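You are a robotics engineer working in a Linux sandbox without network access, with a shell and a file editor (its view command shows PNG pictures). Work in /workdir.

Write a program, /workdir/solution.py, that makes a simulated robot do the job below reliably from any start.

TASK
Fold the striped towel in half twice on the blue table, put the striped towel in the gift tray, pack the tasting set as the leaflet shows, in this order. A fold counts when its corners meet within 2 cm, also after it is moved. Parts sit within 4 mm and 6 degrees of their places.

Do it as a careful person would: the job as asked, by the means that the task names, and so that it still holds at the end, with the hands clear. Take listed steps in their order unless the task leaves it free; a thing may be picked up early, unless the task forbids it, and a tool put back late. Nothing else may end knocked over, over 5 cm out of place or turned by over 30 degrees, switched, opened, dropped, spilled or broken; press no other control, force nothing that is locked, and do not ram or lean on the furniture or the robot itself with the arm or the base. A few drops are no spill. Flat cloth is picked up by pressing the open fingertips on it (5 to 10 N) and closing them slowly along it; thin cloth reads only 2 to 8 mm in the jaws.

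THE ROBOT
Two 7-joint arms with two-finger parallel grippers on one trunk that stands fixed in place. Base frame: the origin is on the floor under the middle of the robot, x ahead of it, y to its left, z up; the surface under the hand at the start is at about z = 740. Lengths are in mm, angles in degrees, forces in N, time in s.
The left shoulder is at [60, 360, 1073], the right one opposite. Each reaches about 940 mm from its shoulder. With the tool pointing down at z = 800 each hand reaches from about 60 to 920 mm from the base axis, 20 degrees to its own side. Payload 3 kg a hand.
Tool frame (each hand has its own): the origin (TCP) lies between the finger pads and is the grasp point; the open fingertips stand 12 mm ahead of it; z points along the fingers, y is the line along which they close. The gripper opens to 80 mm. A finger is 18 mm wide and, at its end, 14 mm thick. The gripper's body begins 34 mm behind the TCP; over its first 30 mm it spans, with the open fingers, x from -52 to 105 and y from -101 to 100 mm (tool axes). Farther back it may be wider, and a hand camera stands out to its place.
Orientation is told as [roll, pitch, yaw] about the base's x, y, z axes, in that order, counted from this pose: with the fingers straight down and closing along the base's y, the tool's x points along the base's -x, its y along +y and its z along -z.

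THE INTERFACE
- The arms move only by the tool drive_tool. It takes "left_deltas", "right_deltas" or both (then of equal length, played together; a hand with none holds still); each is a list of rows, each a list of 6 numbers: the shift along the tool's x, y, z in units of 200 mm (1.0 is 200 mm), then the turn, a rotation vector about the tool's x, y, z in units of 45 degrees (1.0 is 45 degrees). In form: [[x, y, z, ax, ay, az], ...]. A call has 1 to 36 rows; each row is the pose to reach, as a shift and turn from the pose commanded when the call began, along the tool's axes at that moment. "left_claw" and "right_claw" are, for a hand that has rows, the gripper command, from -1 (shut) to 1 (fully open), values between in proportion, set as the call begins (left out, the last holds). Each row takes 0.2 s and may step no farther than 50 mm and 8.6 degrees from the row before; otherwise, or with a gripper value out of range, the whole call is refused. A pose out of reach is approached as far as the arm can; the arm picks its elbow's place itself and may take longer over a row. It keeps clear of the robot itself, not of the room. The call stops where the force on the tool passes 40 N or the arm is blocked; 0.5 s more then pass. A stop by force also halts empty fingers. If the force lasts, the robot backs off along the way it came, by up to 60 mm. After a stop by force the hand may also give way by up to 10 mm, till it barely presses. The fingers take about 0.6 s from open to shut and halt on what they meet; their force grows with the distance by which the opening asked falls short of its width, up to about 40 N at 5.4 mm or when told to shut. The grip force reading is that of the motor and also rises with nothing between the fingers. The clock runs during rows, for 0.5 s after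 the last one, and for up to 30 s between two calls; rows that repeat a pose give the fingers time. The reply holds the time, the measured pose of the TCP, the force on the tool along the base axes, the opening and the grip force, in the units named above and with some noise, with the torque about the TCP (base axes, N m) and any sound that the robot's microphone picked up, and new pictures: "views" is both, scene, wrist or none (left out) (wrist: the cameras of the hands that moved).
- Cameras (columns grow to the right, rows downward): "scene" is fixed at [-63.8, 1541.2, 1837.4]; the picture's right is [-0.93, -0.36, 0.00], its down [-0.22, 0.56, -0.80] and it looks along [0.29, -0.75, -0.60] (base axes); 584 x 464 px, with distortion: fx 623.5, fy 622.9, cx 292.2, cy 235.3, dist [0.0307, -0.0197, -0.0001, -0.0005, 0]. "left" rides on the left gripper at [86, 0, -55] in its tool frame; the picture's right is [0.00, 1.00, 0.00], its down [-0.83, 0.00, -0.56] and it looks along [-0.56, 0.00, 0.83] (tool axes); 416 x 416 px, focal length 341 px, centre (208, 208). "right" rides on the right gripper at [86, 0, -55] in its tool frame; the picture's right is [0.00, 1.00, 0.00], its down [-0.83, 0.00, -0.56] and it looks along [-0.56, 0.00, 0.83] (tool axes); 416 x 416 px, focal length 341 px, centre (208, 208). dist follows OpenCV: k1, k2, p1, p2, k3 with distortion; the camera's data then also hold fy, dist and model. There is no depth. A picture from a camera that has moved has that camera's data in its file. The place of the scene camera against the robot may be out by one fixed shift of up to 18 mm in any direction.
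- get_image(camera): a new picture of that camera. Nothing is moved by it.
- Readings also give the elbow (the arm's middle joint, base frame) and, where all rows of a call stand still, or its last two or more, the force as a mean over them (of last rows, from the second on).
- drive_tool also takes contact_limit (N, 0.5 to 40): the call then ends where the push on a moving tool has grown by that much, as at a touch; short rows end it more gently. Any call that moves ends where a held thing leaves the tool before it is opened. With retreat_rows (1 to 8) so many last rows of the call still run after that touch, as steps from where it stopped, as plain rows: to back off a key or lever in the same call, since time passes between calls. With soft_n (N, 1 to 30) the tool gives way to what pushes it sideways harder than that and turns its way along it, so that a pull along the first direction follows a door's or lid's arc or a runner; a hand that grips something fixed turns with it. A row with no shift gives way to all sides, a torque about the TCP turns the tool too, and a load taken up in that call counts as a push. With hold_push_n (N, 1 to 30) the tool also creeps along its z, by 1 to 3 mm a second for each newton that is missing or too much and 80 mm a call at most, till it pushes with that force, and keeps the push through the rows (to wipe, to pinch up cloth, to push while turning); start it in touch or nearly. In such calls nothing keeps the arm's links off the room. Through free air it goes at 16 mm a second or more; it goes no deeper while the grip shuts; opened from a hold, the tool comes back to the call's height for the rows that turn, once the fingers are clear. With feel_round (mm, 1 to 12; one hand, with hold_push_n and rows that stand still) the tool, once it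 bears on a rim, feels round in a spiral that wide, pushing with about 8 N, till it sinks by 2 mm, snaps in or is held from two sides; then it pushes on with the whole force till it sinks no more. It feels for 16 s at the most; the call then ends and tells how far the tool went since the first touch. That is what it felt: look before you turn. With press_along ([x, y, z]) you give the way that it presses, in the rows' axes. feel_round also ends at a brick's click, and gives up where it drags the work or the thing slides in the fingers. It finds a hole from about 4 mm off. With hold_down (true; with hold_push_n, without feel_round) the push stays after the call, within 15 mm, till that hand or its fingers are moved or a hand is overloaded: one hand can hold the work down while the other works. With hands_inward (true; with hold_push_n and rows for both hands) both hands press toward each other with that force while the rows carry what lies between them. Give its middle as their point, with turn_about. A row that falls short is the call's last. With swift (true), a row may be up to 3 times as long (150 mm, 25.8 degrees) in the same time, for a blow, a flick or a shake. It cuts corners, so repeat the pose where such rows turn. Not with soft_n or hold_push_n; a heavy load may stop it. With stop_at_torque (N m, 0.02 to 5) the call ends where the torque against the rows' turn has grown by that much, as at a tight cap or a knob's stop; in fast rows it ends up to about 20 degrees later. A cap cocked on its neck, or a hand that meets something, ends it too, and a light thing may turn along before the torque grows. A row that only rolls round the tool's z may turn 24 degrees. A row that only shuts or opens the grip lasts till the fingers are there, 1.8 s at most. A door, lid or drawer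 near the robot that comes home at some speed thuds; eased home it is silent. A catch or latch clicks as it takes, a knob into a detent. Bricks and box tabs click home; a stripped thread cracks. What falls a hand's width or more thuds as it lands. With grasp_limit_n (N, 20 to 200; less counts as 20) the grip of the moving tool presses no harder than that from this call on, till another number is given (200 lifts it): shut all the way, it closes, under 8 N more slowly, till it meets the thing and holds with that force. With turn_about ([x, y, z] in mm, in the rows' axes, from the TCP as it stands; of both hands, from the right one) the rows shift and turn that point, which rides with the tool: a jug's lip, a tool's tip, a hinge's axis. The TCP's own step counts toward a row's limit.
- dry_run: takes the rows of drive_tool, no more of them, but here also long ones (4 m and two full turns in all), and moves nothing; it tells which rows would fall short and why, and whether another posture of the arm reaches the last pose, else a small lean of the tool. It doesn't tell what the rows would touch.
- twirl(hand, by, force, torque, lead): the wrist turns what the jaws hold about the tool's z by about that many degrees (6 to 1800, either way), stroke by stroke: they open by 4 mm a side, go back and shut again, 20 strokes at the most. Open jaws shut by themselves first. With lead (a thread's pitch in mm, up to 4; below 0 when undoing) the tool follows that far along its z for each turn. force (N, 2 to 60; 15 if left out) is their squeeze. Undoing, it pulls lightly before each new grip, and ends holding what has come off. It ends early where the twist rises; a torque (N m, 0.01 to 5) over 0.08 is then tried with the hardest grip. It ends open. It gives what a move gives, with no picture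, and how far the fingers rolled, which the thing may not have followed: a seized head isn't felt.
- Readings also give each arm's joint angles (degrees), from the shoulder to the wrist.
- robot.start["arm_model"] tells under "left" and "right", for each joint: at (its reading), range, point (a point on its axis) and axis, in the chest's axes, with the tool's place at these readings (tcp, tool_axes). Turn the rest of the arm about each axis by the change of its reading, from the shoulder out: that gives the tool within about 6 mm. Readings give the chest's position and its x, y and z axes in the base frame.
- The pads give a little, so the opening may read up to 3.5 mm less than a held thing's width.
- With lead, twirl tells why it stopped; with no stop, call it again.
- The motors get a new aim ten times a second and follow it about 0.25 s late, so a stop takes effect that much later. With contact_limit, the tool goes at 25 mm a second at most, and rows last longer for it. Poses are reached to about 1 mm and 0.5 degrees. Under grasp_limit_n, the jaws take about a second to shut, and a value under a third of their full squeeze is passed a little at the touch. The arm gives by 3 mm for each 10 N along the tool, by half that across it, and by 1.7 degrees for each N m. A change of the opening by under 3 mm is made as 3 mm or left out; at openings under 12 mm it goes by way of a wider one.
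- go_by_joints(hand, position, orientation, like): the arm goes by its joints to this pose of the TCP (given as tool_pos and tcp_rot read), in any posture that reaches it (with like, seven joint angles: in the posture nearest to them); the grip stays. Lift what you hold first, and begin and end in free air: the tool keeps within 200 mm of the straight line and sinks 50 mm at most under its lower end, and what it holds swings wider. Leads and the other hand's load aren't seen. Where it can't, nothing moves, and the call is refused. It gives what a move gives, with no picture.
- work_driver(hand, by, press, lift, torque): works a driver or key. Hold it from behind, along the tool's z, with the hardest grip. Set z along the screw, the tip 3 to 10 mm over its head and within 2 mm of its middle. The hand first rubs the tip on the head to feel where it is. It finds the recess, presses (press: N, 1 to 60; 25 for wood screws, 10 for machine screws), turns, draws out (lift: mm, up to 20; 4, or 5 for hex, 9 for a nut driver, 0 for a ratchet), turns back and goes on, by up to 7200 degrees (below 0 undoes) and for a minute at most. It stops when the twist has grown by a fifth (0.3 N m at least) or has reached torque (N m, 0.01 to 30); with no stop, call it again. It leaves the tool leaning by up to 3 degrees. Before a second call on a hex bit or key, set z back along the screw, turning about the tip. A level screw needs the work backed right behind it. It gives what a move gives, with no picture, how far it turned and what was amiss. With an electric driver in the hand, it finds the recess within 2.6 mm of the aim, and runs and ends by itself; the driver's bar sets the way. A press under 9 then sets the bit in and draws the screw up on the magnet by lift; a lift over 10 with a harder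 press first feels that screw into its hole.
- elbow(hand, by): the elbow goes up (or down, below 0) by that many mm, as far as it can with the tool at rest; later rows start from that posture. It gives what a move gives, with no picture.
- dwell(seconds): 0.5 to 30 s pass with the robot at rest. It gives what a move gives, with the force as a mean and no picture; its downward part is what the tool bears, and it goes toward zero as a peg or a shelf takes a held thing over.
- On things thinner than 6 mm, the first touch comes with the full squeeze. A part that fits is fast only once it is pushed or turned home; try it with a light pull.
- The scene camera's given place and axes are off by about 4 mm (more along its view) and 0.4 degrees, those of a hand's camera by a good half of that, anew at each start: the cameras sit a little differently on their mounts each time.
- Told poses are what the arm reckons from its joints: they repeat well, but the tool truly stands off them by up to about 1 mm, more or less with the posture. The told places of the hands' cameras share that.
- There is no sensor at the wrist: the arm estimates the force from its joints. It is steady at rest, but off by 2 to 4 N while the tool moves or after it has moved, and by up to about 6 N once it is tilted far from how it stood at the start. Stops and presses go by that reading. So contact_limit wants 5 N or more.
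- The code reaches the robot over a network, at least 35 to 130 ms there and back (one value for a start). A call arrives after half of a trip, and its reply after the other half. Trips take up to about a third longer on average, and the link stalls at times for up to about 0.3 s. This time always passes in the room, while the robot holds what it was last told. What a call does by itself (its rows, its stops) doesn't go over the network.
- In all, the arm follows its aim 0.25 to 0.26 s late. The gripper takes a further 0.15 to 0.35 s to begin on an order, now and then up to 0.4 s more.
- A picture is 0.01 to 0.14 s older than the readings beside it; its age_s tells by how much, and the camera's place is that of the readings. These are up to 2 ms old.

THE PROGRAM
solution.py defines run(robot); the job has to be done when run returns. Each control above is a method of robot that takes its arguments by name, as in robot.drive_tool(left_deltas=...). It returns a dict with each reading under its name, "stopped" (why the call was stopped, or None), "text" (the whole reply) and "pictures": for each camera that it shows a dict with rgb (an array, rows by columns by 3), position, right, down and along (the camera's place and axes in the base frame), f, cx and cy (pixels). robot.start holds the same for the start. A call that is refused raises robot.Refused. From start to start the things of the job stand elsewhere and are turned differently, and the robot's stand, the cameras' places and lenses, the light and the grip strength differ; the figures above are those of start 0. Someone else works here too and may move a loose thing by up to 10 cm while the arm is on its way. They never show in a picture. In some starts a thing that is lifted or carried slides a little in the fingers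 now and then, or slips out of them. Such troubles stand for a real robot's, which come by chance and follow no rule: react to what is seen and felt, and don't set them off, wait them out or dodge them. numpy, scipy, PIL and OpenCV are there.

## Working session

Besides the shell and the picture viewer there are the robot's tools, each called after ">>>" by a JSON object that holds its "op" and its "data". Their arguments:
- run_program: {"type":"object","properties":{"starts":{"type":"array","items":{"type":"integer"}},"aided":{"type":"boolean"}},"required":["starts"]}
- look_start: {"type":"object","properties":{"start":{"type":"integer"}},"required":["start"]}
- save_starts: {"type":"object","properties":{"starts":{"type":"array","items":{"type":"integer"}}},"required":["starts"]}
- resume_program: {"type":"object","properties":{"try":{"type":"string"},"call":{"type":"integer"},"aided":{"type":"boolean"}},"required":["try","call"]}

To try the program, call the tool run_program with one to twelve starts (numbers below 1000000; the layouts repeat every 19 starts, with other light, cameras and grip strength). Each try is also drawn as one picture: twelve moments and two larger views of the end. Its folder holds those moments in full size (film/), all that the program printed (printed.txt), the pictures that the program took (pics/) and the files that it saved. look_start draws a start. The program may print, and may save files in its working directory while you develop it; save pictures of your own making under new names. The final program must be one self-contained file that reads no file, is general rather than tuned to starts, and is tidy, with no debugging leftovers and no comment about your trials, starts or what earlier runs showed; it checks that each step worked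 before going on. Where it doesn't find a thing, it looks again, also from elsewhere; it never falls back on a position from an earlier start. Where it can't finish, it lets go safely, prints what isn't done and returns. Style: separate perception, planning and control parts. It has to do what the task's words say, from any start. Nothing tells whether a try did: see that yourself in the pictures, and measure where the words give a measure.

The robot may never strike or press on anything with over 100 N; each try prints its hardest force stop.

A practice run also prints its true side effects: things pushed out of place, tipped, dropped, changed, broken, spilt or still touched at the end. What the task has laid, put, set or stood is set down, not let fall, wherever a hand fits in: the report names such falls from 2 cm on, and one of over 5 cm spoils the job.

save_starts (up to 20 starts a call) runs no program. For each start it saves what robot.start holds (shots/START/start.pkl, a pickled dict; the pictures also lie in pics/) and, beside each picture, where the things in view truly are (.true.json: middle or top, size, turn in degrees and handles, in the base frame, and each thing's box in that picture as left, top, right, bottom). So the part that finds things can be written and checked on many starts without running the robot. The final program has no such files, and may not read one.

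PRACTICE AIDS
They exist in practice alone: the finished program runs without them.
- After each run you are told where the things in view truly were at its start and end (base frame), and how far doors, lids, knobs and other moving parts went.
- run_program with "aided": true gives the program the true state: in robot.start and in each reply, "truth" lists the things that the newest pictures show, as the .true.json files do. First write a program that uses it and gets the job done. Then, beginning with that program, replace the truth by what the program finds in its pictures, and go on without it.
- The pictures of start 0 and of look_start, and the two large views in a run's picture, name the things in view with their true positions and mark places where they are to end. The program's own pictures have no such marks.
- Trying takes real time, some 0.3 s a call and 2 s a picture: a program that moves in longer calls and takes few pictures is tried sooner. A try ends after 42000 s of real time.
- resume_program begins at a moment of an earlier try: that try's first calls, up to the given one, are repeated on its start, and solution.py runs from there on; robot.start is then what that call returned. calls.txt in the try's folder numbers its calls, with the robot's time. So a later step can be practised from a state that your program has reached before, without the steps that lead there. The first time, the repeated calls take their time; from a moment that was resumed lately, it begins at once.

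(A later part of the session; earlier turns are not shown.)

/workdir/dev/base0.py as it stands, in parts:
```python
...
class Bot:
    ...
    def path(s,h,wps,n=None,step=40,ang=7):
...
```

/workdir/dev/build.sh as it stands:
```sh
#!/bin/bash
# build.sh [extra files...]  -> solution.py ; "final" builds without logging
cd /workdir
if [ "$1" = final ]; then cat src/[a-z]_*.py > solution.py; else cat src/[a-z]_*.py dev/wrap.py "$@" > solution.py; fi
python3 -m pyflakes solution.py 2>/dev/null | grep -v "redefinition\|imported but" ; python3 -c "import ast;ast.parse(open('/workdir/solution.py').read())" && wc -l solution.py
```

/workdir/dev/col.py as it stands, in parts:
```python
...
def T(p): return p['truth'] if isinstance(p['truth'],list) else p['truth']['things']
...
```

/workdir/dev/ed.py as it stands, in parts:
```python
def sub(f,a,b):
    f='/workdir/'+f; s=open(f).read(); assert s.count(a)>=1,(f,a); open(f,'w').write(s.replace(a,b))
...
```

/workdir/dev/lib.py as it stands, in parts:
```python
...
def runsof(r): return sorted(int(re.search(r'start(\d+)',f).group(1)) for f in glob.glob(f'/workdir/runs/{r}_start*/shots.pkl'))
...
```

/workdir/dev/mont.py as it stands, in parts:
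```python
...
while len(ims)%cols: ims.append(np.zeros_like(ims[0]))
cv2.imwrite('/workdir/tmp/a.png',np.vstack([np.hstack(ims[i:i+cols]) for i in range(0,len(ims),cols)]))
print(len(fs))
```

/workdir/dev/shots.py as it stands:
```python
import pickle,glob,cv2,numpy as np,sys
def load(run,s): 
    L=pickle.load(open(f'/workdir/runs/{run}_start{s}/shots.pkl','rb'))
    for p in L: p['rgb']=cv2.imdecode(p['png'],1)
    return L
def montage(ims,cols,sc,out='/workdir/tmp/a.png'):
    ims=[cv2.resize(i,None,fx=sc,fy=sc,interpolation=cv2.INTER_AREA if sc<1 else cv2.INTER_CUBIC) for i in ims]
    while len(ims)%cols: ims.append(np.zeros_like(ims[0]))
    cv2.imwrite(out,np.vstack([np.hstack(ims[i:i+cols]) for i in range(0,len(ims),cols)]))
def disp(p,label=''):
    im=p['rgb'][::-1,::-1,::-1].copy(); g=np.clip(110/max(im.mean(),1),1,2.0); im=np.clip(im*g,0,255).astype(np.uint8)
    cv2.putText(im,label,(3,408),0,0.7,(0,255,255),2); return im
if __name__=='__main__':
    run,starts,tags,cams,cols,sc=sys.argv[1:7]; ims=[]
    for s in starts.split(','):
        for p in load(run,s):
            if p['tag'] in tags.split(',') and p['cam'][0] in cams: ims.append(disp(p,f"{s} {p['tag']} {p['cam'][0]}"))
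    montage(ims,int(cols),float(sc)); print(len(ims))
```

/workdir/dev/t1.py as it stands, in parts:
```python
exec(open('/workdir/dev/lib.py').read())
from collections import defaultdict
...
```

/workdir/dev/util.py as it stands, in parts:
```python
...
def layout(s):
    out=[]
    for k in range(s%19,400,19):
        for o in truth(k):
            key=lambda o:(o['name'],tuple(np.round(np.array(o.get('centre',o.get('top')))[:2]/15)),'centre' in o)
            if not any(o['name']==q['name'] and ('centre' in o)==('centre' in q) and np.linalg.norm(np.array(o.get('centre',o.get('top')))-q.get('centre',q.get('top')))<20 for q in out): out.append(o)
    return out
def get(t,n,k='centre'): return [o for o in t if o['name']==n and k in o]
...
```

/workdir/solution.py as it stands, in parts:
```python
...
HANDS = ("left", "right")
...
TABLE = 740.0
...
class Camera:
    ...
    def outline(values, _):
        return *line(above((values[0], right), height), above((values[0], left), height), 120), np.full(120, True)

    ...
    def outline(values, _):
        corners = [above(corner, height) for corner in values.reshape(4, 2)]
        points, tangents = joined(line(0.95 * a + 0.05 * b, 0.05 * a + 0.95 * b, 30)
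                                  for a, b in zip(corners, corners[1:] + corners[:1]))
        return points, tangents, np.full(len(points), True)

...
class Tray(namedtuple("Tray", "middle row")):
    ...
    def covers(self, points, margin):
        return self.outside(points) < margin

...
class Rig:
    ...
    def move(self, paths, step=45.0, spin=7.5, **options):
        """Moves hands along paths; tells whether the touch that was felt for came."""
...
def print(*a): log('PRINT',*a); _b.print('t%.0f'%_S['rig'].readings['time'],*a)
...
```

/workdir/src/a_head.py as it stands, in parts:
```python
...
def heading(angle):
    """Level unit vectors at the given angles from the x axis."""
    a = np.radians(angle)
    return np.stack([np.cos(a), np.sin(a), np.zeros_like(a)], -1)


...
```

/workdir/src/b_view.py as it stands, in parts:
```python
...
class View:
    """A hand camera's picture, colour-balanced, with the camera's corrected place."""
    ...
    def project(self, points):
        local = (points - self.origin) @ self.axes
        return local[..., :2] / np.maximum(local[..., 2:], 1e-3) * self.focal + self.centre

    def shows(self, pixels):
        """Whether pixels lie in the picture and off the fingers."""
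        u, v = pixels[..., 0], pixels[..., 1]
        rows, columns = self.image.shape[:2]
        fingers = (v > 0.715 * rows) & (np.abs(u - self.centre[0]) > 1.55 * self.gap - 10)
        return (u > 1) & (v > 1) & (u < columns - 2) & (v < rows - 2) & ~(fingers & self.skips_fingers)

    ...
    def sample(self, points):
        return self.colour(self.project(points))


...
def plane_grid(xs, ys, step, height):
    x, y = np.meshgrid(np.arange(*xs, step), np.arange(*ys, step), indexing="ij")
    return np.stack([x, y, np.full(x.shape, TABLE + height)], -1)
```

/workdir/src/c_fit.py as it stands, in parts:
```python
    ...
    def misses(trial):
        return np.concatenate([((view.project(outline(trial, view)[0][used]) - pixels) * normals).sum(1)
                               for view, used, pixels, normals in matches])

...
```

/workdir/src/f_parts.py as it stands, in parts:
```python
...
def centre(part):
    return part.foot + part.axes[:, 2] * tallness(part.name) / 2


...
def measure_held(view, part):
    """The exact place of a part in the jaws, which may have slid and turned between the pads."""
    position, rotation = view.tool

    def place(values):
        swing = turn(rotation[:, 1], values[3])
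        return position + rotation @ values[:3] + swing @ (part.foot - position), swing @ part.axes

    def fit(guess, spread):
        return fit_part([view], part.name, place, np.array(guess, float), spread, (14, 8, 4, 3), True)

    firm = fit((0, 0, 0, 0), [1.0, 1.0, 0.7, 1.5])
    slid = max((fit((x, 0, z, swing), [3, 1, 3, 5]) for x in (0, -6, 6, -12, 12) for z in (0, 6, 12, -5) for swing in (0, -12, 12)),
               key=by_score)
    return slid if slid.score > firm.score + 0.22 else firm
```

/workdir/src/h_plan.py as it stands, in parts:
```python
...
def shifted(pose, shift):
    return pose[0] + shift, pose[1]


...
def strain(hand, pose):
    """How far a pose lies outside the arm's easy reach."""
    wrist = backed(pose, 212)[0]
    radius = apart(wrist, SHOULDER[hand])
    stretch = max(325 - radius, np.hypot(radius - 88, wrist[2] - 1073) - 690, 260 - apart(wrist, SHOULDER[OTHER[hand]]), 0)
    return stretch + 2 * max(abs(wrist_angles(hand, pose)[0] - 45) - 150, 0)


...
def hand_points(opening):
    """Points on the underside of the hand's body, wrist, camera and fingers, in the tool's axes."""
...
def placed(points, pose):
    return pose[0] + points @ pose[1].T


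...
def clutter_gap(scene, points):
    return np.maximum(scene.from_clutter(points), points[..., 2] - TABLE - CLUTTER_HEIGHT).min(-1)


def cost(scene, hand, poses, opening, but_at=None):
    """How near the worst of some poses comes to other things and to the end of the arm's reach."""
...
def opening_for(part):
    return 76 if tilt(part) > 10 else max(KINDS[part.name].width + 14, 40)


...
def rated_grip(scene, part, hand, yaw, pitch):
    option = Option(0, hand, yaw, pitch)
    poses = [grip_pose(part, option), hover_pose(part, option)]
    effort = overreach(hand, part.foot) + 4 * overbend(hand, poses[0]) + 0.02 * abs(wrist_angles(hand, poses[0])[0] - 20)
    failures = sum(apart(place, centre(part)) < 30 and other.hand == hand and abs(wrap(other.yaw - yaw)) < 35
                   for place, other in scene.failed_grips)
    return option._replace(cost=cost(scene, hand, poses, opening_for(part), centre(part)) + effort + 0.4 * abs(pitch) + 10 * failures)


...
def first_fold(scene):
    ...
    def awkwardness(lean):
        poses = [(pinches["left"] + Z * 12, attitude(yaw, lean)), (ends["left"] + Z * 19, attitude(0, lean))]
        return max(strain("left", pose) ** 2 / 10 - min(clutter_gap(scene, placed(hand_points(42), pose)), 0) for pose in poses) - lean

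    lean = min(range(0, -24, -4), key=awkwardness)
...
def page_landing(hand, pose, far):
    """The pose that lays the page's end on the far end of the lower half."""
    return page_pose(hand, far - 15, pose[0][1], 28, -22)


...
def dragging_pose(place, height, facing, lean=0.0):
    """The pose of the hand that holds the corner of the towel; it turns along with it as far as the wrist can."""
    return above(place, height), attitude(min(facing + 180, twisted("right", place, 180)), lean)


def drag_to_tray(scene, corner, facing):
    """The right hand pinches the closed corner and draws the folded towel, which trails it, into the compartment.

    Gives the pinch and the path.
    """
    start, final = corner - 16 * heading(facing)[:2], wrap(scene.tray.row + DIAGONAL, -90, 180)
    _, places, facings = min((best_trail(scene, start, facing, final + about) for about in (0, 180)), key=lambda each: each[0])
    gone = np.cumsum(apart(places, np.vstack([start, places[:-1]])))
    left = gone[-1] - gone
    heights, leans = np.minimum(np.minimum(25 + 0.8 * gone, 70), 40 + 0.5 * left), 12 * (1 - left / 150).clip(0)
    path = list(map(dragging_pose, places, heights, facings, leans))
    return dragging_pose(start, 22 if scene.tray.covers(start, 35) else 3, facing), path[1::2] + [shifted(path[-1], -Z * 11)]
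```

```bash
cd /workdir; sed -n 251,480p src/j_job.py; cat dev/wrap.py
```

```text
            grip = table_option(scene, seating.hand, part, [seating.pitch])
            if grip.cost < FEASIBLE / 2 and seating.cost < seatings[0].cost + FEASIBLE / 2:
                self.pick(name, grip)
                self.insert(seating)
                self.release(grip.hand, 30)
                return self.finish(name, seating)
        grip, spot = relocation(scene, name, [seatings[0].hand])
        self.pick(name, grip)
        self.set_down(grip.hand, spot)

    def put_away(self, hand):
        """Sets the part in the jaws down on a free spot, or failing that where the hand is."""
        rig, part = self.rig, in_base(self.held[hand], self.rig.pose(hand))
        if tilt(part) < 30:
            with suppress(Trouble):
                return self.set_down(hand, free_spot(self.scene, part.name, part.foot, [hand])[0])
        if rig.gap(hand) > 8:
            height = underside(in_base(self.held[hand], rig.pose(hand)))
            rig.feel(hand, shifted(rig.pose(hand), -Z * (height + 5)))

    def free_hands(self):
        """Lets go of whatever is still in the jaws and lifts the open hands."""
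        rig = self.rig
        for hand in HANDS:
            if hand in self.held:
                rig.stay([hand], 6)
            with suppress(Trouble):
                if hand in self.held and rig.gap(hand) > 8:
                    self.put_away(hand)
            if hand in self.held:
                self.lost_at[self.held.pop(hand).name] = rig.pose(hand)[0]
            if rig.pose(hand)[0][2] < TABLE + 150:
                rig.set_jaws([hand], max(rig.gap(hand), 66))
                with suppress(Trouble):
                    rig.move({hand: [backed(rig.pose(hand), 60)]}, 25)

    def keep_at(self, name, step, done):
        """Takes a step with a part till the aim is reached; after any trouble the part is found and stood up again."""
        for _ in range(12):
            part = self.find(name)
            if tilt(part) < 10 and done(part):
                return
            try:
                (step if tilt(part) < 10 else self.stand_up)(name)
            except Trouble as trouble:
                print(f"Trying again: {trouble}.")
                self.free_hands()
            if name in self.scene.packed:
                return
        raise Trouble(f"the {name} could not be handled")

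    def pack_set(self):
        for name in SEATS:
            self.keep_at(name, self.pack, lambda part: False)


class Folder(Packer):
    """Handles the towel."""

    def move_aside(self, name):
        """Takes a part out of the way of the folding; the other hand holds the towel down if the part touches it."""
        rig, scene = self.rig, self.scene
        part, (grip, spot) = scene.loose[name], relocation(scene, name, least_y=folding_limit(scene)[1] + 15)
        self.pick(name, grip)
        if scene.touches_towel(part):
            other, (anchor, pull) = OTHER[grip.hand], parting(scene, part)
            self.go({other: backed(anchor, 45)}, jaws=50)
            rig.press_on_cloth(other, anchor, 50, 9, hold_down=True)
            rig.shift([grip.hand], Z * 1.5, pull + Z * 1.5, step=6)
            rig.shift([grip.hand], Z * 30, step=15)
            rig.move({other: [backed(anchor, 120)]})
        self.set_down(grip.hand, spot)

    def clear_for_folding(self):
        far, left = folding_limit(self.scene)
        for name in SEATS:
            self.keep_at(name, self.move_aside, lambda part: part.foot[0] > far or part.foot[1] > left)

    def inspect_towel(self, place, folds):
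        """Measures the towel, which is expected near a place and folded so often; tells how often it is."""
        scene = self.scene
        for _ in range(3):
            self.go(close_poses(place), jaws=64)
            views = self.rig.look(*HANDS)
            scene.table = measure_edge(views, scene.table)
            corners = find_cloth(views, scene.table, 2 * 2 ** folds)
            if corners is not None and count_folds(corners) is not None:
                scene.towel = corners
                return count_folds(corners)
            place = place + (50, 0) if corners is None else corners.mean(0) + (20, 0)
        raise Trouble("the towel does not lie as it should")

    def fold_once(self):
        rig, plan = self.rig, first_fold(self.scene)
        rig.shift(["left"], Y * 120, jaws=42)
        for hand in HANDS[::-1]:
            self.go({hand: shifted(plan[hand][0], Z * 45)}, jaws=42)
            rig.pinch(hand, plan[hand][0], 42, 6)
        rig.move({hand: hang + hang[-1:] * 3 for hand, (_, hang, _) in plan.items()}, 25)
        rig.move({hand: lay for hand, (_, _, lay) in plan.items()}, 20)
        rig.set_jaws(HANDS, 40)
        rig.shift(HANDS, (0, -8, 20), Z * 170, step=25)
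        rig.shift(["left"], (-60, 240, 60))
        return np.mean([lay[-1][0][:2] for _, _, lay in plan.values()], 0) + (0, STRIP_WIDTH / 2), 1

    def draw_to_edge(self):
        """Slides the strip till its near end overhangs the table's edge."""
        rig, strip = self.rig, self.scene.towel
        pose, shift = (above(strip[:2].mean(0) + (44, 0), 1), attitude(0)), 1.04 * slide_to_edge(self.scene.table, strip)
        self.go({"left": shifted(close_poses(strip.mean(0))["left"], Y * 120), "right": shifted(pose, Z * 34)}, jaws=50)
        rig.press_on_cloth("right", pose, 50, 5)
        rig.shift(["right"], X * shift, X * shift, step=6, hold_push_n=5)
        rig.shift(["right"], Z * 60, step=25)
        return strip.mean(0) + (shift, 0), 1

    def scoop_up(self, plan):
        """Takes the overhanging end of the strip in both hands; if one misses it, it is let go again."""
        rig = self.rig
        ways_in = {hand: [shifted(scoop[0], (70, SIDE[hand] * 30, 50)), *scoop[:2]] for hand, (scoop, _, _) in plan.items()}
        rig.move({hand: way[:1] for hand, way in ways_in.items()}, jaws=80)
        rig.move({hand: way[1:] for hand, way in ways_in.items()}, 25)
        rig.move({hand: scoop[2:3] for hand, (scoop, _, _) in plan.items()}, 12)
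        rig.move({hand: scoop[3:] for hand, (scoop, _, _) in plan.items()}, 6, 3)
        for opening in plan["left"][1]:
            rig.move({hand: [rig.pose(hand), closing[opening]] for hand, (_, closing, _) in plan.items()}, 9, jaws=opening)
        if min(map(rig.gap, HANDS)) < 1.3:
            rig.set_jaws(HANDS, 80)
            rig.move({hand: way[::-1] for hand, way in ways_in.items()}, 25)
            raise Trouble("the jaws missed the towel's end")

    def fold_again(self):
        rig, strip = self.rig, self.scene.towel
        plan = second_fold(self.scene.table, strip)
        self.scoop_up(plan)
        rig.move({hand: page[:3] for hand, (_, _, page) in plan.items()}, 20)
        rig.move({hand: page[3:] for hand, (_, _, page) in plan.items()}, 15)
        far, (right, left) = strip[2:, 0].mean(), strip[2:, 1]
        ends = [blue_begins([view], far + 6, right + 8, left - 8, 2, (18, 8, 3)) for view in rig.look(*HANDS)]
        rig.move({hand: [page_landing(hand, rig.pose(hand), np.clip(end, far - 3, far + 18))] for hand, end in zip(HANDS, ends)}, 12)
        rig.set_jaws(HANDS, 24)
        rig.move({hand: page_retreat(hand, rig.pose(hand)) for hand in HANDS}, 15)
        rig.move({hand: [shifted(rig.pose(hand), (0, SIDE[hand] * 70, 60))] for hand in HANDS})
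        return strip[2:].mean(0) - (PACKAGE_DEPTH / 2, 0), 2

    def let_go_of_towel(self):
        """Lowers the hands that pinch the towel, opens them and lifts them."""
        rig = self.rig
        hands = [hand for hand in HANDS if rig.gap(hand) < 12]
        if hands:
            with suppress(Trouble):
                rig.move({hand: [shifted(rig.pose(hand), Z * min(TABLE + 45 - rig.pose(hand)[0][2], 0))] for hand in hands}, 20)
            rig.set_jaws(hands, 36)
            rig.shift(hands, Z * 120)

    def fold_towel(self):
        expected = self.scene.towel.mean(0), 0
        for _ in range(9):
            folds = self.inspect_towel(*expected)
            if folds == 2:
                return
            at_edge = abs(slide_to_edge(self.scene.table, self.scene.towel)) < 3.5
            try:
                expected = self.fold_once() if folds == 0 else self.fold_again() if at_edge else self.draw_to_edge()
            except Trouble as trouble:
                print(f"Trying again: {trouble}.")
                self.let_go_of_towel()
                self.free_hands()
        raise Trouble("the towel could not be folded")

    def lay_in_tray(self):
        rig, scene = self.rig, self.scene
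        corner, facing = scene.towel[1], DIAGONAL
        for _ in range(3):
            pinch, path = drag_to_tray(scene, corner, facing)
            try:
                self.travel("right", shifted(pinch, Z * 42), jaws=56)
                rig.pinch("right", pinch, 56, 8)
                rig.move({"right": path}, 25)
            except Trouble as trouble:
                print(f"Trying again: {trouble}.")
            corner = rig.pose("right")[0]
            self.let_go_of_towel()
            views = self.watch_tray([30])
            if lies_in_tray(cloth_patch(views, scene.table, 15), scene.tray):
                return
            patch = cloth_patch(self.watch(above(corner, 10), 520, (-25, 45)), scene.table, 10)
            if patch is None:
                break
            corner = min(rectangle(patch), key=lambda each: apart(each, corner))
            facing = wrap(bearing(corner - rectangle(patch).mean(0)), -90)
        raise Trouble("the towel does not lie within the tray")

    def check_result(self):
        """Looks the tray over, and puts back a part that has left its seat."""
        scene, views = self.scene, self.watch_tray([30])
        likenesses = [paint_likeness(view) for view in views]
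        for name in sorted(set(SEATS) - {seat.base for seat in SEATS.values()}):
            if best_match(views, likenesses, scene.packed[name], 6, 1.5).score < 0.25:
                self.lost_at[name] = scene.packed.pop(name).foot
                self.keep_at(name, self.pack, lambda part: False)
        if not lies_in_tray(cloth_patch(views, scene.table, 15), scene.tray):
            raise Trouble("the towel no longer lies within the tray")


def run(robot):
    worker = Folder(robot)
    steps = [("look at the table", worker.survey), ("make room for folding", worker.clear_for_folding),
             ("fold the towel twice", worker.fold_towel), ("put the towel in the tray", worker.lay_in_tray),
             ("pack the tasting set", worker.pack_set), ("check the result", worker.check_result)]
    try:
        while steps:
            steps[0][1]()
            steps.pop(0)
    except (Trouble, robot.Refused) as trouble:
        print(f"Stopped: {trouble}. Not done: {', '.join(what for what, _ in steps)}.")
    if worker.scene:
        worker.free_hands()
        for hand in HANDS:
            with suppress(Trouble):
                worker.rest(hand)


# ---- development logging
import pickle as _pk, inspect as _in, time as _t, traceback as _tb, builtins as _b
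_LOG=open('log.txt','w'); _S=dict(rig=None,shots=[],truth=None,calls=0)
np.set_printoptions(precision=1,suppress=True,linewidth=250,legacy='1.25')
def log(*a):
    r=_S['rig']; _LOG.write('%5.1f #%d '%(r.readings['time'] if r else 0,_S['calls'])+' '.join(str(x) for x in a)+'\n'); _LOG.flush()
def print(*a): log('PRINT',*a); _b.print('t%.0f'%_S['rig'].readings['time'],*a)
def _things():
    t=_S['truth']; return (t['things'] if isinstance(t,dict) else t) or []
def _stack(): return [f.function for f in _in.stack(0)[2:] if f.function not in('w','run','_run','<lambda>','<module>','<dictcomp>','<listcomp>') and not f.function.startswith('_')][:6]
def _fmt(x):
    if isinstance(x,Part): return '%s %s tilt %.1f sc %.2f'%(x.name,x.foot-Z*TABLE*(x.foot[2]>500),tilt(x),x.score)
    if isinstance(x,Option): return '(%s yaw %.0f pitch %.0f cost %.0f)'%(x.hand,x.yaw,x.pitch,x.cost)
    if isinstance(x,Fit): return '%s sup %.2f'%(x.values,x.support)
    if isinstance(x,dict): return '; '.join(_fmt(v) for v in x.values())
    if isinstance(x,np.ndarray): return str(x.round(1).tolist())
    if isinstance(x,(View,Scene,list,Worker)) or callable(x): return ''
    return str(x)
def _near(p):
    L=[o for o in _things() if 'centre' in o and 'size' in o and o['size'][0]<60]
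    if not L: return ''
    o=min(L,key=lambda o:norm(np.array(o['centre'])-centre(p))); return 'TRUE %s d%s tilt %s'%(o['name'],(np.array(o['centre'])-centre(p)).round(1).tolist(),o['tilt'])
def _towel():
    for o in _things():
        if o['name']=='striped towel' and 'own_corners' in o:
            c=np.array(o['own_corners']); return 'TRUE %s pairs %.0f %.0f all %.0f'%(c.astype(int).tolist(),norm(c[0]-c[1]),norm(c[2]-c[3]),max(norm(p-q) for p in c for q in c))
    return ''
def _wrap(owner,name,after=None,before=False):
    f=globals()[name] if owner is None else getattr(owner,name)
    def w(*a,**k):
        if before: log('>',name,*[t for t in map(_fmt,a) if t])
        t0=_t.process_time(); r=f(*a,**k)
        if after and after(r,*a)!='': log(' ',name,after(r,*a),'(%.1fs)'%(_t.process_time()-t0) if _t.process_time()-t0>1 else '')
        return r
    if owner is None: globals()[name]=w
    else: setattr(owner,name,w)
_play=Rig.play
def _newplay(s,rows,jaws=None,**o):
    r=_play(s,rows,jaws,**o); R=s.readings; _S['calls']+=1
    if R.get('truth') is not None:
        old=[o for o in _things() if 'centre' in o and 'own_corners' not in o]; _S['truth']=R['truth']; new=[o for o in _things() if 'centre' in o and 'own_corners' not in o]
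        if [o['name'] for o in old]==[o['name'] for o in new]:
            for a,b in zip(old,new):
                if norm(np.subtract(a['centre'],b['centre']))>8 and all(apart(b['centre'],s.pose(h)[0])>25 or s.gap(h)>56 or s.gap(h)<8 for h in HANDS): log('  MOVED',a['name'],a['centre'],b['centre'],'tilt',b.get('tilt'),[s.pose(h)[0].round() for h in rows],_stack()[:3])
    extra=[l[:170] for l in R['text'].split('\n') if 'short by' in l or 'heard' in l]
    if (r and 'as much as' not in r) or extra: log('  !',(r or '')[:90],extra,[(R[h+'_tool_pos'],[int(a) for a in R[h+'_joint angles']]) for h in rows],_stack()[:4])
    if any(f in _stack() for f in('fold_again','lay_in_tray')) and not any(f in _stack() for f in('inspect_towel','draw_to_edge','travel','watch')): log('  .',_towel(),[(np.array(R[h+'_tool_pos'])-Z*TABLE).round().tolist() for h in rows])
    for c,p in R['pictures'].items():
        _S['shots'].append(dict({k:v for k,v in p.items() if k!='rgb'},png=cv2.imencode('.png',p['rgb'])[1],tag='/'.join(_stack()[2:5]),cam=c,truth=R.get('truth'),tcp=s.pose(c),gap=s.gap(c),call=_S['calls'],time=R['time'],held=dict((h,tuple(v)) for h,v in _S['w'].held.items()),joints=R[c+'_joint angles']))
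    if R['pictures'] and len(_S['shots'])%6==0: _pk.dump(_S['shots'],open('shots.pkl','wb'))
    return r
Rig.play=_newplay
_J=lambda s,h:[int(a) for a in s.readings[h+'_joint angles']]
_st=Rig.straighten
def _newst(s,h,p): _st(s,h,p); log('  straighten',h,_J(s,h)); _S['calls']+=1
Rig.straighten=_newst
_wrap(Folder,'scoop_up',lambda r,s,*a:'gaps %s %s'%(s.rig.gap('left'),s.rig.gap('right')))
_wrap(Packer,'is_seated',lambda r,s,h:'' if r else 'NOT SEATED')
_wrap(Rig,'pinch',lambda r,s,h,*a:(h,s.gap(h),_J(s,h)))
_wrap(Rig,'feel',lambda r,s,h,p,*a:'%s z %.1f off %s j %s'%(r,s.pose(h)[0][2]-TABLE,_fmt(s.pose(h)[0]-p[0]),_J(s,h)[2:]))
_wrap(None,'find_cloth',lambda r,*a:r is not None and '%s sides %s %s'%(_fmt(r),np.array(sides(r)),_towel()))
_wrap(None,'find_tray',lambda r,*a:r)
_wrap(None,'lies_in_tray',lambda r,p,t:'share_in_tray %s %s'%(p is not None and round(t.contains(MAP[p],8).mean(),2),_towel()))
_wrap(None,'blue_begins',lambda r,v,x,a,b,h,*k:'%.1f from %.1f %s'%(r,x,_towel()) if h else '')
_wrap(None,'landing',lambda r,s,h,held,*a:'%s %s tilt %.0f dir %.0f'%(_fmt(r[0]),wrist_angles(h,r),tilt(in_base(held,r)),bearing(in_base(held,r).axes[:,2])))
_wrap(None,'measure_seat',lambda r,*a:_fmt(r))
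_wrap(None,'measure_held',lambda r,v,p:'%s moved %s %s'%(_fmt(r),_fmt((r.foot-p.foot)@v.tool[1]),_near(r)))
_wrap(None,'measure_standing',lambda r,v,p:_fmt(r)+' '+_near(r)) if 0 else None
_wrap(Scene,'find_parts',lambda r,*a:'; '.join('%s %s %.2f'%(n,p.foot[:2].round().astype(int),p.score) for n,p in r.items()))
for _n in('spot','examine'): _wrap(Scene,_n,lambda r,*a:'None' if r is None else '%s c%s t%.0f dir %.0f sc %.2f %s'%(r.name,(centre(r)-Z*TABLE).round().astype(int),tilt(r),bearing(r.axes[:,2]),r.score,_near(r)))
_wrap(Packer,'confirm',lambda r,s,h,p:'%s moved %.1f %s'%(_fmt(r),apart(r.foot,p.foot),_near(r)))
for _n in 'pick set_down insert free_hands stand_up'.split(): _wrap(Packer,_n,before=True)
for _n in 'fold_once fold_again lay_in_tray'.split(): _wrap(Folder,_n,before=True)
_wrap(Packer,'pack',lambda r,s,n:_fmt(s.scene.packed[n])+' '+_near(s.scene.packed[n]) if n in s.scene.packed else '')
_wrap(Worker,'survey',lambda r,s:(s.scene.table,[np.median(c.mounts,0) for c in s.rig.cameras.values()],[len(c.mounts) for c in s.rig.cameras.values()]))
_init=Worker.__init__
def _newinit(s,robot): _init(s,robot); _S['rig']=s.rig; _S['w']=s
Worker.__init__=_newinit
_run=run
def run(robot):
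    try: _run(robot)
    except Exception: log(_tb.format_exc()); raise
    finally: log('END'); _pk.dump(_S['shots'],open('shots.pkl','wb'))
```

```bash
cd /workdir; cp -r src tmp/src_045; dev/build.sh final; python3 - <<'E'
import ast,re,collections
s=open('solution.py').read()
t=ast.parse(s)
defs=[]
for n in ast.walk(t):
    if isinstance(n,(ast.FunctionDef,ast.ClassDef)): defs.append(n.name)
for n in t.body:
    if isinstance(n,ast.Assign):
        for tg in n.targets:
            for m in ast.walk(tg):
                if isinstance(m,ast.Name): defs.append(m.id)
for d in set(defs):
    c=len(re.findall(r'\b'+d+r'\b',s))
    if c<2: print('unused',d)
# unused args
for n in ast.walk(t):
    if isinstance(n,ast.FunctionDef):
        names={m.id for m in ast.walk(n) if isinstance(m,ast.Name)}
        for a in n.args.args:
            if a.arg not in names and a.arg not in('self','_'): print('unused arg',n.name,a.arg)
print(max(map(len,s.split('\n'))), len(s))
print([i+1 for i,l in enumerate(s.split('\n')) if len(l)>130])
print(re.findall(r'.*(?:open\(|truth|pickle|trial|debug|TODO).*',s))
E
python3 -m pyflakes solution.py; ls shots | head -50; ls shots/0; ls runs | tail -20
```

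```text
1867 solution.py
135 90111
[716, 1028, 1180, 1264, 1786]
['    def misses(trial):', '        return np.concatenate([((view.project(outline(trial, view)[0][used]) - pixels) * normals).sum(1)']
0
1
10
103
11
114
12
13
14
15
16
17
18
19
2
27
3
38
4
46
5
57
6
65
7
76
8
84
9
95
pics
start.pkl
042_start153
042_start154
042_start155
042_start156
042_start157
042_start158
042_start159
042_start160
042_start161
042_start162
042_start163
043_start11
044_start175
044_start179
044_start181
044_start182
044_start184
044_start194
044_start198
044_start201
python3.13: No module named pyflakes
```

```bash
cd /workdir; ls shots/1/pics 2>/dev/null; python3 - <<'E'
import json,glob
f=sorted(glob.glob('shots/*/pics/*scene*.true.json'))
print(len(f))
if f:
    d=json.load(open(f[0])); 
    print(type(d)); 
    for o in (d['things'] if isinstance(d,dict) else d): print(str(o)[:300])
    if isinstance(d,dict): print({k:v for k,v in d.items() if k!='things'})
E
```

```text
000_left.json
000_left.png
000_left.true.json
000_right.json
000_right.png
000_right.true.json
000_scene.json
000_scene.png
000_scene.true.json
30
<class 'dict'>
{'name': 'striped towel', 'centre': [460.0, 10.0, 741.0], 'corners': [[311.0, 206.0, 741.0], [313.0, -188.0, 742.0], [610.0, -187.0, 741.0], [608.0, 208.0, 741.0]], 'top_z': 749.0, 'own_corners': [[311.0, 206.0, 741.0], [313.0, -188.0, 742.0], [610.0, -187.0, 741.0], [608.0, 208.0, 741.0]], 'lies_op
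{'name': 'blue table', 'top': [590.0, 10.0, 740.0], 'size': [1180.0, 680.0], 'yaw': -90.0}
{'name': 'gift tray', 'top': [540.0, -321.0, 745.0], 'size': [198.0, 252.0], 'yaw': 102.0}
{'name': 'gift tray', 'centre': [506.0, -328.0, 752.0], 'size': [208.0, 330.0, 24.0], 'yaw': 102.0, 'tilt': 0, 'foot_top_z': [740.0, 764.0], 'box': [282, 130, 381, 171]}
{'name': 'tea caddy', 'centre': [565.0, 345.0, 772.0], 'size': [50.0, 50.0, 64.0], 'yaw': -120.0, 'tilt': 0, 'foot_top_z': [740.0, 804.0], 'box': [226, 237, 245, 266]}
{'name': 'tea caddy', 'centre': [402.0, 289.0, 772.0], 'size': [50.0, 50.0, 64.0], 'yaw': -98.0, 'tilt': 0, 'foot_top_z': [740.0, 804.0], 'box': [290, 238, 309, 267]}
{'name': 'tasting cup', 'centre': [651.0, 464.0, 765.0], 'size': [51.0, 51.0, 50.0], 'yaw': -124.0, 'tilt': 0, 'foot_top_z': [740.0, 790.0], 'box': [176, 260, 198, 285]}
{'name': 'cup infuser', 'centre': [612.0, 256.0, 760.0], 'size': [54.0, 54.0, 40.0], 'yaw': 102.0, 'tilt': 0, 'foot_top_z': [740.0, 780.0], 'box': [225, 222, 244, 239]}
{'name': 'cup lid', 'centre': [485.0, 499.0, 752.0], 'size': [54.0, 54.0, 25.0], 'yaw': 132.0, 'tilt': 0, 'foot_top_z': [740.0, 765.0], 'box': [228, 293, 250, 309]}
{'name': 'caddy lid', 'centre': [407.0, 363.0, 749.0], 'size': [54.0, 54.0, 18.0], 'yaw': -93.0, 'tilt': 0, 'foot_top_z': [740.0, 758.0], 'box': [277, 266, 298, 284]}
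{'name': 'caddy lid', 'centre': [309.0, 261.0, 749.0], 'size': [54.0, 54.0, 18.0], 'yaw': -114.0, 'tilt': 0, 'foot_top_z': [740.0, 758.0], 'box': [324, 252, 345, 270]}
{'name': 'samples carton', 'centre': [825.0, -430.0, 805.0], 'size': [220.0, 160.0, 130.0], 'yaw': -93.0, 'tilt': 0, 'foot_top_z': [740.0, 870.0], 'box': [248, 88, 291, 140]}
{'name': 'leaflet', 'centre': [809.0, 57.0, 873.0], 'size': [420.0, 193.0, 265.0], 'yaw': -92.0, 'tilt': 0, 'foot_top_z': [740.0, 1005.0], 'box': [141, 89, 261, 234]}
{'time_s': 0.0}
```

```bash
cd /workdir; cat dev/lib.py | head -60; python3 - <<'E'
import json,glob
d=json.load(open('shots/1/pics/000_scene.true.json'))
for o in d['things']:
    if o['name'] in('leaflet','striped towel'): print(o)
E
ls runs/044_start182 runs/044_start182/* | head -40
```

```text
import sys,glob,re,os; sys.path.insert(0,'/workdir/dev')
from util import truth,layout,get,start
from shots import load,montage,disp
from col import T,allruns
for f in sorted(glob.glob('/workdir/src/[a-z]_*.py')): exec(compile(open(f).read(),f,'exec'))
np.set_printoptions(precision=2,suppress=True,linewidth=200)
import pickle
try: MOUNTS=pickle.load(open('/workdir/tmp/mounts.pkl','rb'))
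except Exception: MOUNTS={}
def views(run,s,raw=False):
    L=load(run,s); bal={}; out=[]
    for p in L:
        if p['cam'] not in HANDS: continue
        if p['cam'] not in bal: bal[p['cam']]=table_balance(View(p,p['tcp'],p['gap']))
        v=View(p,p['tcp'],p['gap'],np.zeros(3) if raw else MOUNTS.get((s,p['cam']),np.zeros(3)),bal[p['cam']]); v.tag=p['tag']; v.cam=p['cam']; v.truth=T(p) if p['truth'] else None; out.append(v)
    return out
def runsof(r): return sorted(int(re.search(r'start(\d+)',f).group(1)) for f in glob.glob(f'/workdir/runs/{r}_start*/shots.pkl'))
def named(t):
    o={}
    for n,k in(('tasting cup','cup'),('cup infuser','infuser'),('cup lid','cup lid')):
        for q in get(t,n): o[k]=q
    for n,k in(('tea caddy','caddy'),('caddy lid','lid')):
        q=get(t,n)
        if len(q)==2: o['green '+k],o['red '+k]=q
    return o
def show(v,marks=(),label='',k=1):
    im=np.clip(v.image[...,::-1]*330,0,255).astype(np.uint8); im=cv2.resize(im,None,fx=k,fy=k)
    for pts,col in marks:
        for u in (np.reshape(pts,(-1,2))+.5)*k:
            if np.all(np.abs(u)<5000): cv2.circle(im,(int(u[0]),int(u[1])),1,col,-1)
    im=im[::-1,::-1].copy(); cv2.putText(im,label,(3,410*k),0,.6*k,(0,255,255),2); return im
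def dviews(run,s):
    cams={h:Camera() for h in HANDS}; out=[]
    for p in load(run,s):
        v=cams[p['cam']].view(p,p['tcp'],p['gap']); v.p=p; v.truth=T(p) if p['truth'] else None; out.append(v)
    return out
def truepart(v,c): return min([o for o in v.truth if 'centre' in o and 'size' in o and o['size'][0]<60],key=lambda o:norm(np.array(o['centre'])-c))
{'name': 'striped towel', 'centre': [460.0, -140.0, 741.0], 'corners': [[311.0, 56.0, 741.0], [313.0, -338.0, 742.0], [610.0, -337.0, 741.0], [608.0, 58.0, 741.0]], 'top_z': 749.0, 'own_corners': [[311.0, 56.0, 741.0], [313.0, -338.0, 742.0], [610.0, -337.0, 741.0], [608.0, 58.0, 741.0]], 'lies_open': 0.98, 'box': [112, 228, 283, 314]}
{'name': 'leaflet', 'centre': [814.0, -119.0, 873.0], 'size': [420.0, 193.0, 265.0], 'yaw': -91.0, 'tilt': 0, 'foot_top_z': [740.0, 1005.0], 'box': [249, 135, 378, 269]}
runs/044_start182/calls.txt
runs/044_start182/film.png
runs/044_start182/log.txt
runs/044_start182/printed.txt
runs/044_start182/shots.pkl
runs/044_start182/solution.py

runs/044_start182:
calls.txt
film.png
log.txt
printed.txt
shots.pkl
solution.py
```

```bash
cd /workdir; cat > dev/leaf.py <<'E'
exec(open('/workdir/dev/lib.py').read())
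seen={}
for run in ('044','042','041','040'):
    for s in runsof(run):
        if s%19 in seen: continue
        try: L=load(run,s)[:6]
        except Exception as e: continue
        best=None
        for p in L:
            t=T(p) if p['truth'] else None
            if not t: continue
            lf=get(t,'leaflet')
            if not lf: continue
            lf=lf[0]; c=np.array(lf['centre']); yaw=lf['yaw']
            v=View(p,p['tcp'],p['gap']); v.skips_fingers=False
            w=heading(yaw); d=heading(yaw+90)
            if d[0]<0: d=-d
            if w[1]>0: w=-w
            a,b=np.meshgrid(np.linspace(-210,210,380),np.linspace(1,-1,270))
            P=c+a[...,None]*w+b[...,None]*(d*75+Z*132)
            im=v.sample(P); sc=np.isfinite(im[...,0]).mean()
            if best is None or sc>best[0]: best=(sc,im)
        if best is None: continue
        im=np.nan_to_num(best[1]); im=np.uint8(np.clip(im/np.percentile(im,95)*235,0,255))[...,::-1].copy()
        cv2.putText(im,'%d (L%d)'%(s,s%19),(5,20),0,.6,(0,0,255),2); seen[s%19]=im
ims=[seen[k] for k in sorted(seen)]; print(sorted(seen))
while len(ims)%5: ims.append(np.zeros_like(ims[0]))
cv2.imwrite('/workdir/tmp/a.png',np.vstack([np.hstack(ims[i:i+5]) for i in range(0,len(ims),5)]))
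E
python3 dev/leaf.py
```

```text
[]Traceback (most recent call last):
  File "/workdir/dev/leaf.py", line 28, in <module>
    cv2.imwrite('/workdir/tmp/a.png',np.vstack([np.hstack(ims[i:i+5]) for i in range(0,len(ims),5)]))
                                     ~~~~~~~~~^^^^^^^^^^^^^^^^^^^^^^^^^^^^^^^^^^^^^^^^^^^^^^^^^^^^^^
    return _nx.concatenate(arrs, 0, dtype=dtype, casting=casting)
           ~~~~~~~~~~~~~~~^^^^^^^^^^^^^^^^^^^^^^^^^^^^^^^^^^^^^^^
ValueError: need at least one array to concatenate
```

```bash
cd /workdir; cat dev/shots.py dev/col.py dev/util.py | head -80; python3 - <<'E'
exec(open('/workdir/dev/lib.py').read())
print(runsof('044'))
L=load('044',182); print(len(L)); p=L[0]; print(p.keys()); print(p['truth'] and [o['name'] for o in T(p)])
E
```

```text
import pickle,glob,cv2,numpy as np,sys
def load(run,s): 
    L=pickle.load(open(f'/workdir/runs/{run}_start{s}/shots.pkl','rb'))
    for p in L: p['rgb']=cv2.imdecode(p['png'],1)
    return L
def montage(ims,cols,sc,out='/workdir/tmp/a.png'):
    ims=[cv2.resize(i,None,fx=sc,fy=sc,interpolation=cv2.INTER_AREA if sc<1 else cv2.INTER_CUBIC) for i in ims]
    while len(ims)%cols: ims.append(np.zeros_like(ims[0]))
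    cv2.imwrite(out,np.vstack([np.hstack(ims[i:i+cols]) for i in range(0,len(ims),cols)]))
def disp(p,label=''):
    im=p['rgb'][::-1,::-1,::-1].copy(); g=np.clip(110/max(im.mean(),1),1,2.0); im=np.clip(im*g,0,255).astype(np.uint8)
    cv2.putText(im,label,(3,408),0,0.7,(0,255,255),2); return im
if __name__=='__main__':
    run,starts,tags,cams,cols,sc=sys.argv[1:7]; ims=[]
    for s in starts.split(','):
        for p in load(run,s):
            if p['tag'] in tags.split(',') and p['cam'][0] in cams: ims.append(disp(p,f"{s} {p['tag']} {p['cam'][0]}"))
    montage(ims,int(cols),float(sc)); print(len(ims))
import sys,glob,re; sys.path.insert(0,'dev')
from util import *; from shots import *
def T(p): return p['truth'] if isinstance(p['truth'],list) else p['truth']['things']
def proj(p,P):
    P=np.array(P,float)-p['position']; d=P@np.array(p['along'])
    return np.stack([P@np.array(p['right'])/d*p['f']+p['cx']-.5,P@np.array(p['down'])/d*p['f']+p['cy']-.5],-1)
def allruns():
    seen={}
    for f in sorted(glob.glob('/workdir/runs/0*/shots.pkl')):
        r,s=re.search(r'(\d+)_start(\d+)',f).groups()
        if int(r)>=16: seen[int(s)]=r
    return seen
if __name__=='__main__':
    np.set_printoptions(precision=2,suppress=True,linewidth=200)
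    for s,r in allruns().items():
        out=[]
        for p in [p for p in load(r,s) if p['tag']=='survey']:
            im=cv2.blur(p['rgb'],(3,3)).astype(float); c=get(T(p),'striped towel')[0]['centre']
            G=np.stack(np.meshgrid(np.arange(420,700,10.),np.arange(200,420,10.)*(1 if p['cam']=='left' else -1),[740.]),-1).reshape(-1,3)
            uv=proj(p,G).round().astype(int).clip(0,415); v=im[uv[:,1],uv[:,0]]; v=v[v[:,2]>v[:,0]*1.15]; tab=np.median(v,0)
            G=np.array(c)+np.stack(np.meshgrid(np.arange(-120,120,10.),np.arange(90,180,3.)*(1 if p['cam']=='left' else -1),[0.]),-1).reshape(-1,3)
            uv=proj(p,G).round().astype(int).clip(0,415); tw=np.median(im[uv[:,1],uv[:,0]],0)
            fi=np.median(im[400:414,np.r_[4:30,386:412]].reshape(-1,3),0)
            out.append(f"{p['cam'][0]} tab{tab.astype(int)} tw/tab{tw/tab} fin/tw{fi/tw} n{np.std(p['rgb'][:,:,1].astype(float)-im[:,:,1]):.0f}")
        print(s,*out)
import pickle,json,numpy as np,cv2,glob
def truth(s):
    out=[]
    for f in sorted(glob.glob(f'/workdir/shots/{s}/pics/*.true.json')):
        for o in json.load(open(f))['things']:
            o={k:v for k,v in o.items() if k!='box'}
            if o not in out: out.append(o)
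    return out
def layout(s):
    out=[]
    for k in range(s%19,400,19):
        for o in truth(k):
            key=lambda o:(o['name'],tuple(np.round(np.array(o.get('centre',o.get('top')))[:2]/15)),'centre' in o)
            if not any(o['name']==q['name'] and ('centre' in o)==('centre' in q) and np.linalg.norm(np.array(o.get('centre',o.get('top')))-q.get('centre',q.get('top')))<20 for q in out): out.append(o)
    return out
def get(t,n,k='centre'): return [o for o in t if o['name']==n and k in o]
def start(s): return pickle.load(open(f'/workdir/shots/{s}/start.pkl','rb'))
def top(p,z,x0=-200,x1=1000,y0=-700,y1=700,sc=.5):
    xs=np.arange(x1,x0,-1/sc); ys=np.arange(y1,y0,-1/sc)
    X,Y=np.meshgrid(xs,ys,indexing='ij'); P=np.stack([X,Y,np.full_like(X,z)],-1)-p['position']
    d=P@np.array(p['along']); u=P@np.array(p['right'])/d*p['f']+p['cx']; v=P@np.array(p['down'])/d*p['f']+p['cy']
    u[d<=0]=-5
    return cv2.remap(p['rgb'],u.astype('f4'),v.astype('f4'),1)[...,::-1].copy()
[175, 179, 181, 182, 184, 194, 198, 201]
57
dict_keys(['position', 'right', 'down', 'along', 'f', 'cx', 'cy', 'age_s', 'png', 'tag', 'cam', 'truth', 'tcp', 'gap', 'call', 'time', 'held', 'joints', 'rgb'])
['striped towel', 'blue table', 'gift tray', 'gift tray', 'tea caddy', 'tea caddy', 'tasting cup', 'cup infuser', 'cup lid', 'caddy lid', 'caddy lid']
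```

```bash
cd /workdir; cat > dev/leaf.py <<'E'
exec(open('/workdir/dev/lib.py').read())
seen={}
for run in ('044','042','041','040'):
    for s in runsof(run):
        if s%19 in seen: continue
        try: L=load(run,s)
        except Exception as e: continue
        lf=get(layout(s),'leaflet')
        if not lf: continue
        lf=lf[0]; c=np.array(lf['centre']); yaw=lf['yaw']
        w=heading(yaw); d=heading(yaw+90)
        if d[0]<0: d=-d
        if w[1]>0: w=-w
        a,b=np.meshgrid(np.linspace(-210,210,380),np.linspace(1,-1,270))
        P=c+a[...,None]*w+b[...,None]*(d*75+Z*132)
        best=None
        for p in L:
            v=View(p,p['tcp'],p['gap']); v.skips_fingers=False
            sc=v.shows(v.project(P[::10,::10])).mean()
            if best is None or sc>best[0]: best=(sc,v)
        im=np.nan_to_num(best[1].sample(P)); im=np.uint8(np.clip(im/max(np.percentile(im,97),1)*235,0,255))[...,::-1].copy()
        cv2.putText(im,'%d (L%d)'%(s,s%19),(5,20),0,.6,(0,0,255),2); seen[s%19]=im
ims=[seen[k] for k in sorted(seen)]; print(sorted(seen))
while len(ims)%5: ims.append(np.zeros_like(ims[0]))
cv2.imwrite('/workdir/tmp/a.png',np.vstack([np.hstack(ims[i:i+5]) for i in range(0,len(ims),5)]))
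E
python3 dev/leaf.py
```

```text
[0, 1, 2, 3, 4, 5, 7, 8, 9, 11, 12, 14, 15, 16, 18]
```

View /workdir/tmp/a.png

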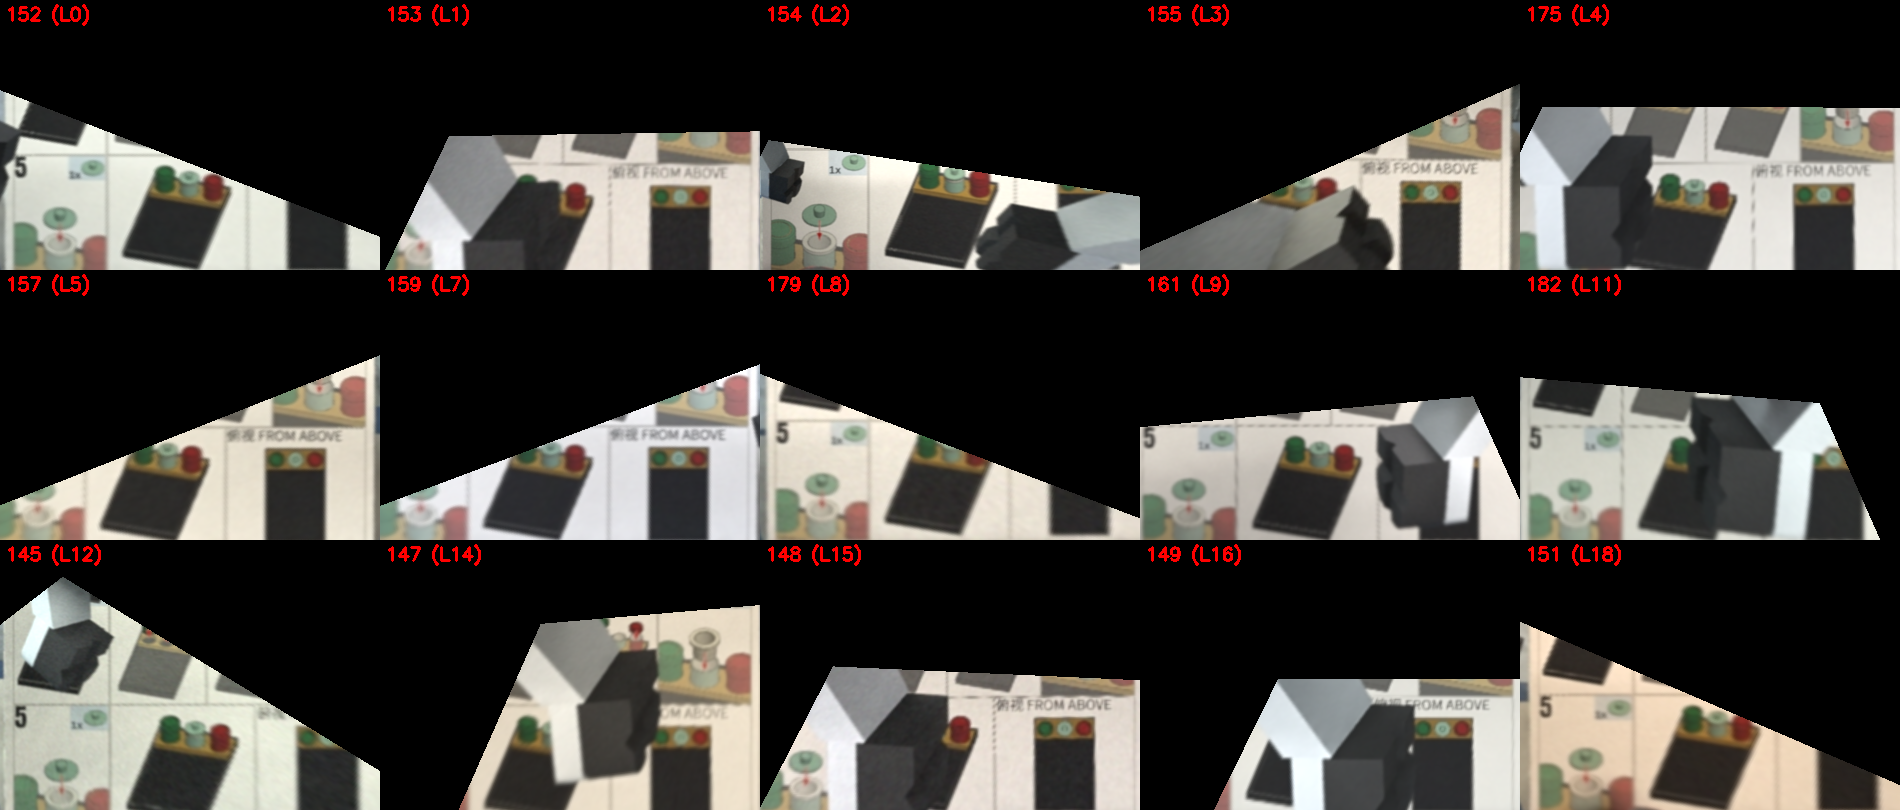

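```bash
cd /workdir; python3 - <<'E'
exec(open('dev/ed.py').read())
sub('src/c_fit.py','def misses(trial):','def misses(tried):')
sub('src/c_fit.py','outline(trial, view)','outline(tried, view)')
sub('src/f_parts.py','''    slid = max((fit((x, 0, z, swing), [3, 1, 3, 5]) for x in (0, -6, 6, -12, 12) for z in (0, 6, 12, -5) for swing in (0, -12, 12)),
               key=by_score)''','''    slid = max((fit((x, 0, z, swing), [3, 1, 3, 5])
                for x in (0, -6, 6, -12, 12) for z in (0, 6, 12, -5) for swing in (0, -12, 12)), key=by_score)''')
sub('src/h_plan.py','''    return option._replace(cost=cost(scene, hand, poses, opening_for(part), centre(part)) + effort + 0.4 * abs(pitch) + 10 * failures)''',
'''    crowding = cost(scene, hand, poses, opening_for(part), centre(part))
    return option._replace(cost=crowding + effort + 0.4 * abs(pitch) + 10 * failures)''')
sub('src/h_plan.py','''        return max(strain("left", pose) ** 2 / 10 - min(clutter_gap(scene, placed(hand_points(42), pose)), 0) for pose in poses) - lean''',
'''        return max(strain("left", pose) ** 2 / 10 - min(clutter_gap(scene, placed(hand_points(42), pose)), 0)
                   for pose in poses) - lean''')
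sub('src/h_plan.py','''    return dragging_pose(start, 22 if scene.tray.covers(start, 35) else 3, facing), path[1::2] + [shifted(path[-1], -Z * 11)]''',
'''    pinch = dragging_pose(start, 22 if scene.tray.covers(start, 35) else 3, facing)
    return pinch, path[1::2] + [shifted(path[-1], -Z * 11)]''')
sub('src/j_job.py','''        rig.move({hand: [page_landing(hand, rig.pose(hand), np.clip(end, far - 3, far + 18))] for hand, end in zip(HANDS, ends)}, 12)''',
'''        rig.move({hand: [page_landing(hand, rig.pose(hand), np.clip(end, far - 3, far + 18))]
                  for hand, end in zip(HANDS, ends)}, 12)''')
sub('src/b_view.py','''    return np.stack([x, y, np.full(x.shape, TABLE + height)], -1)

''','''    return np.stack([x, y, np.full(x.shape, TABLE + height)], -1)
''') if open('src/b_view.py').read().endswith('\n\n') else None
E
dev/build.sh final; awk 'length>130{print FILENAME": "FNR": "length}' solution.py; grep -n -B3 "^# ------.*fitting" solution.py | cat -A | cut -c1-80; cp solution.py tmp/final_045.py; cp -r src tmp/src_045b
```

```text
1870 solution.py
solution.py: 1265: 131
131-    return np.stack([x, y, np.full(x.shape, TABLE + height)], -1)$
132-$
133-$
134:# ---------------------------------------------------------------- fitting o
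```

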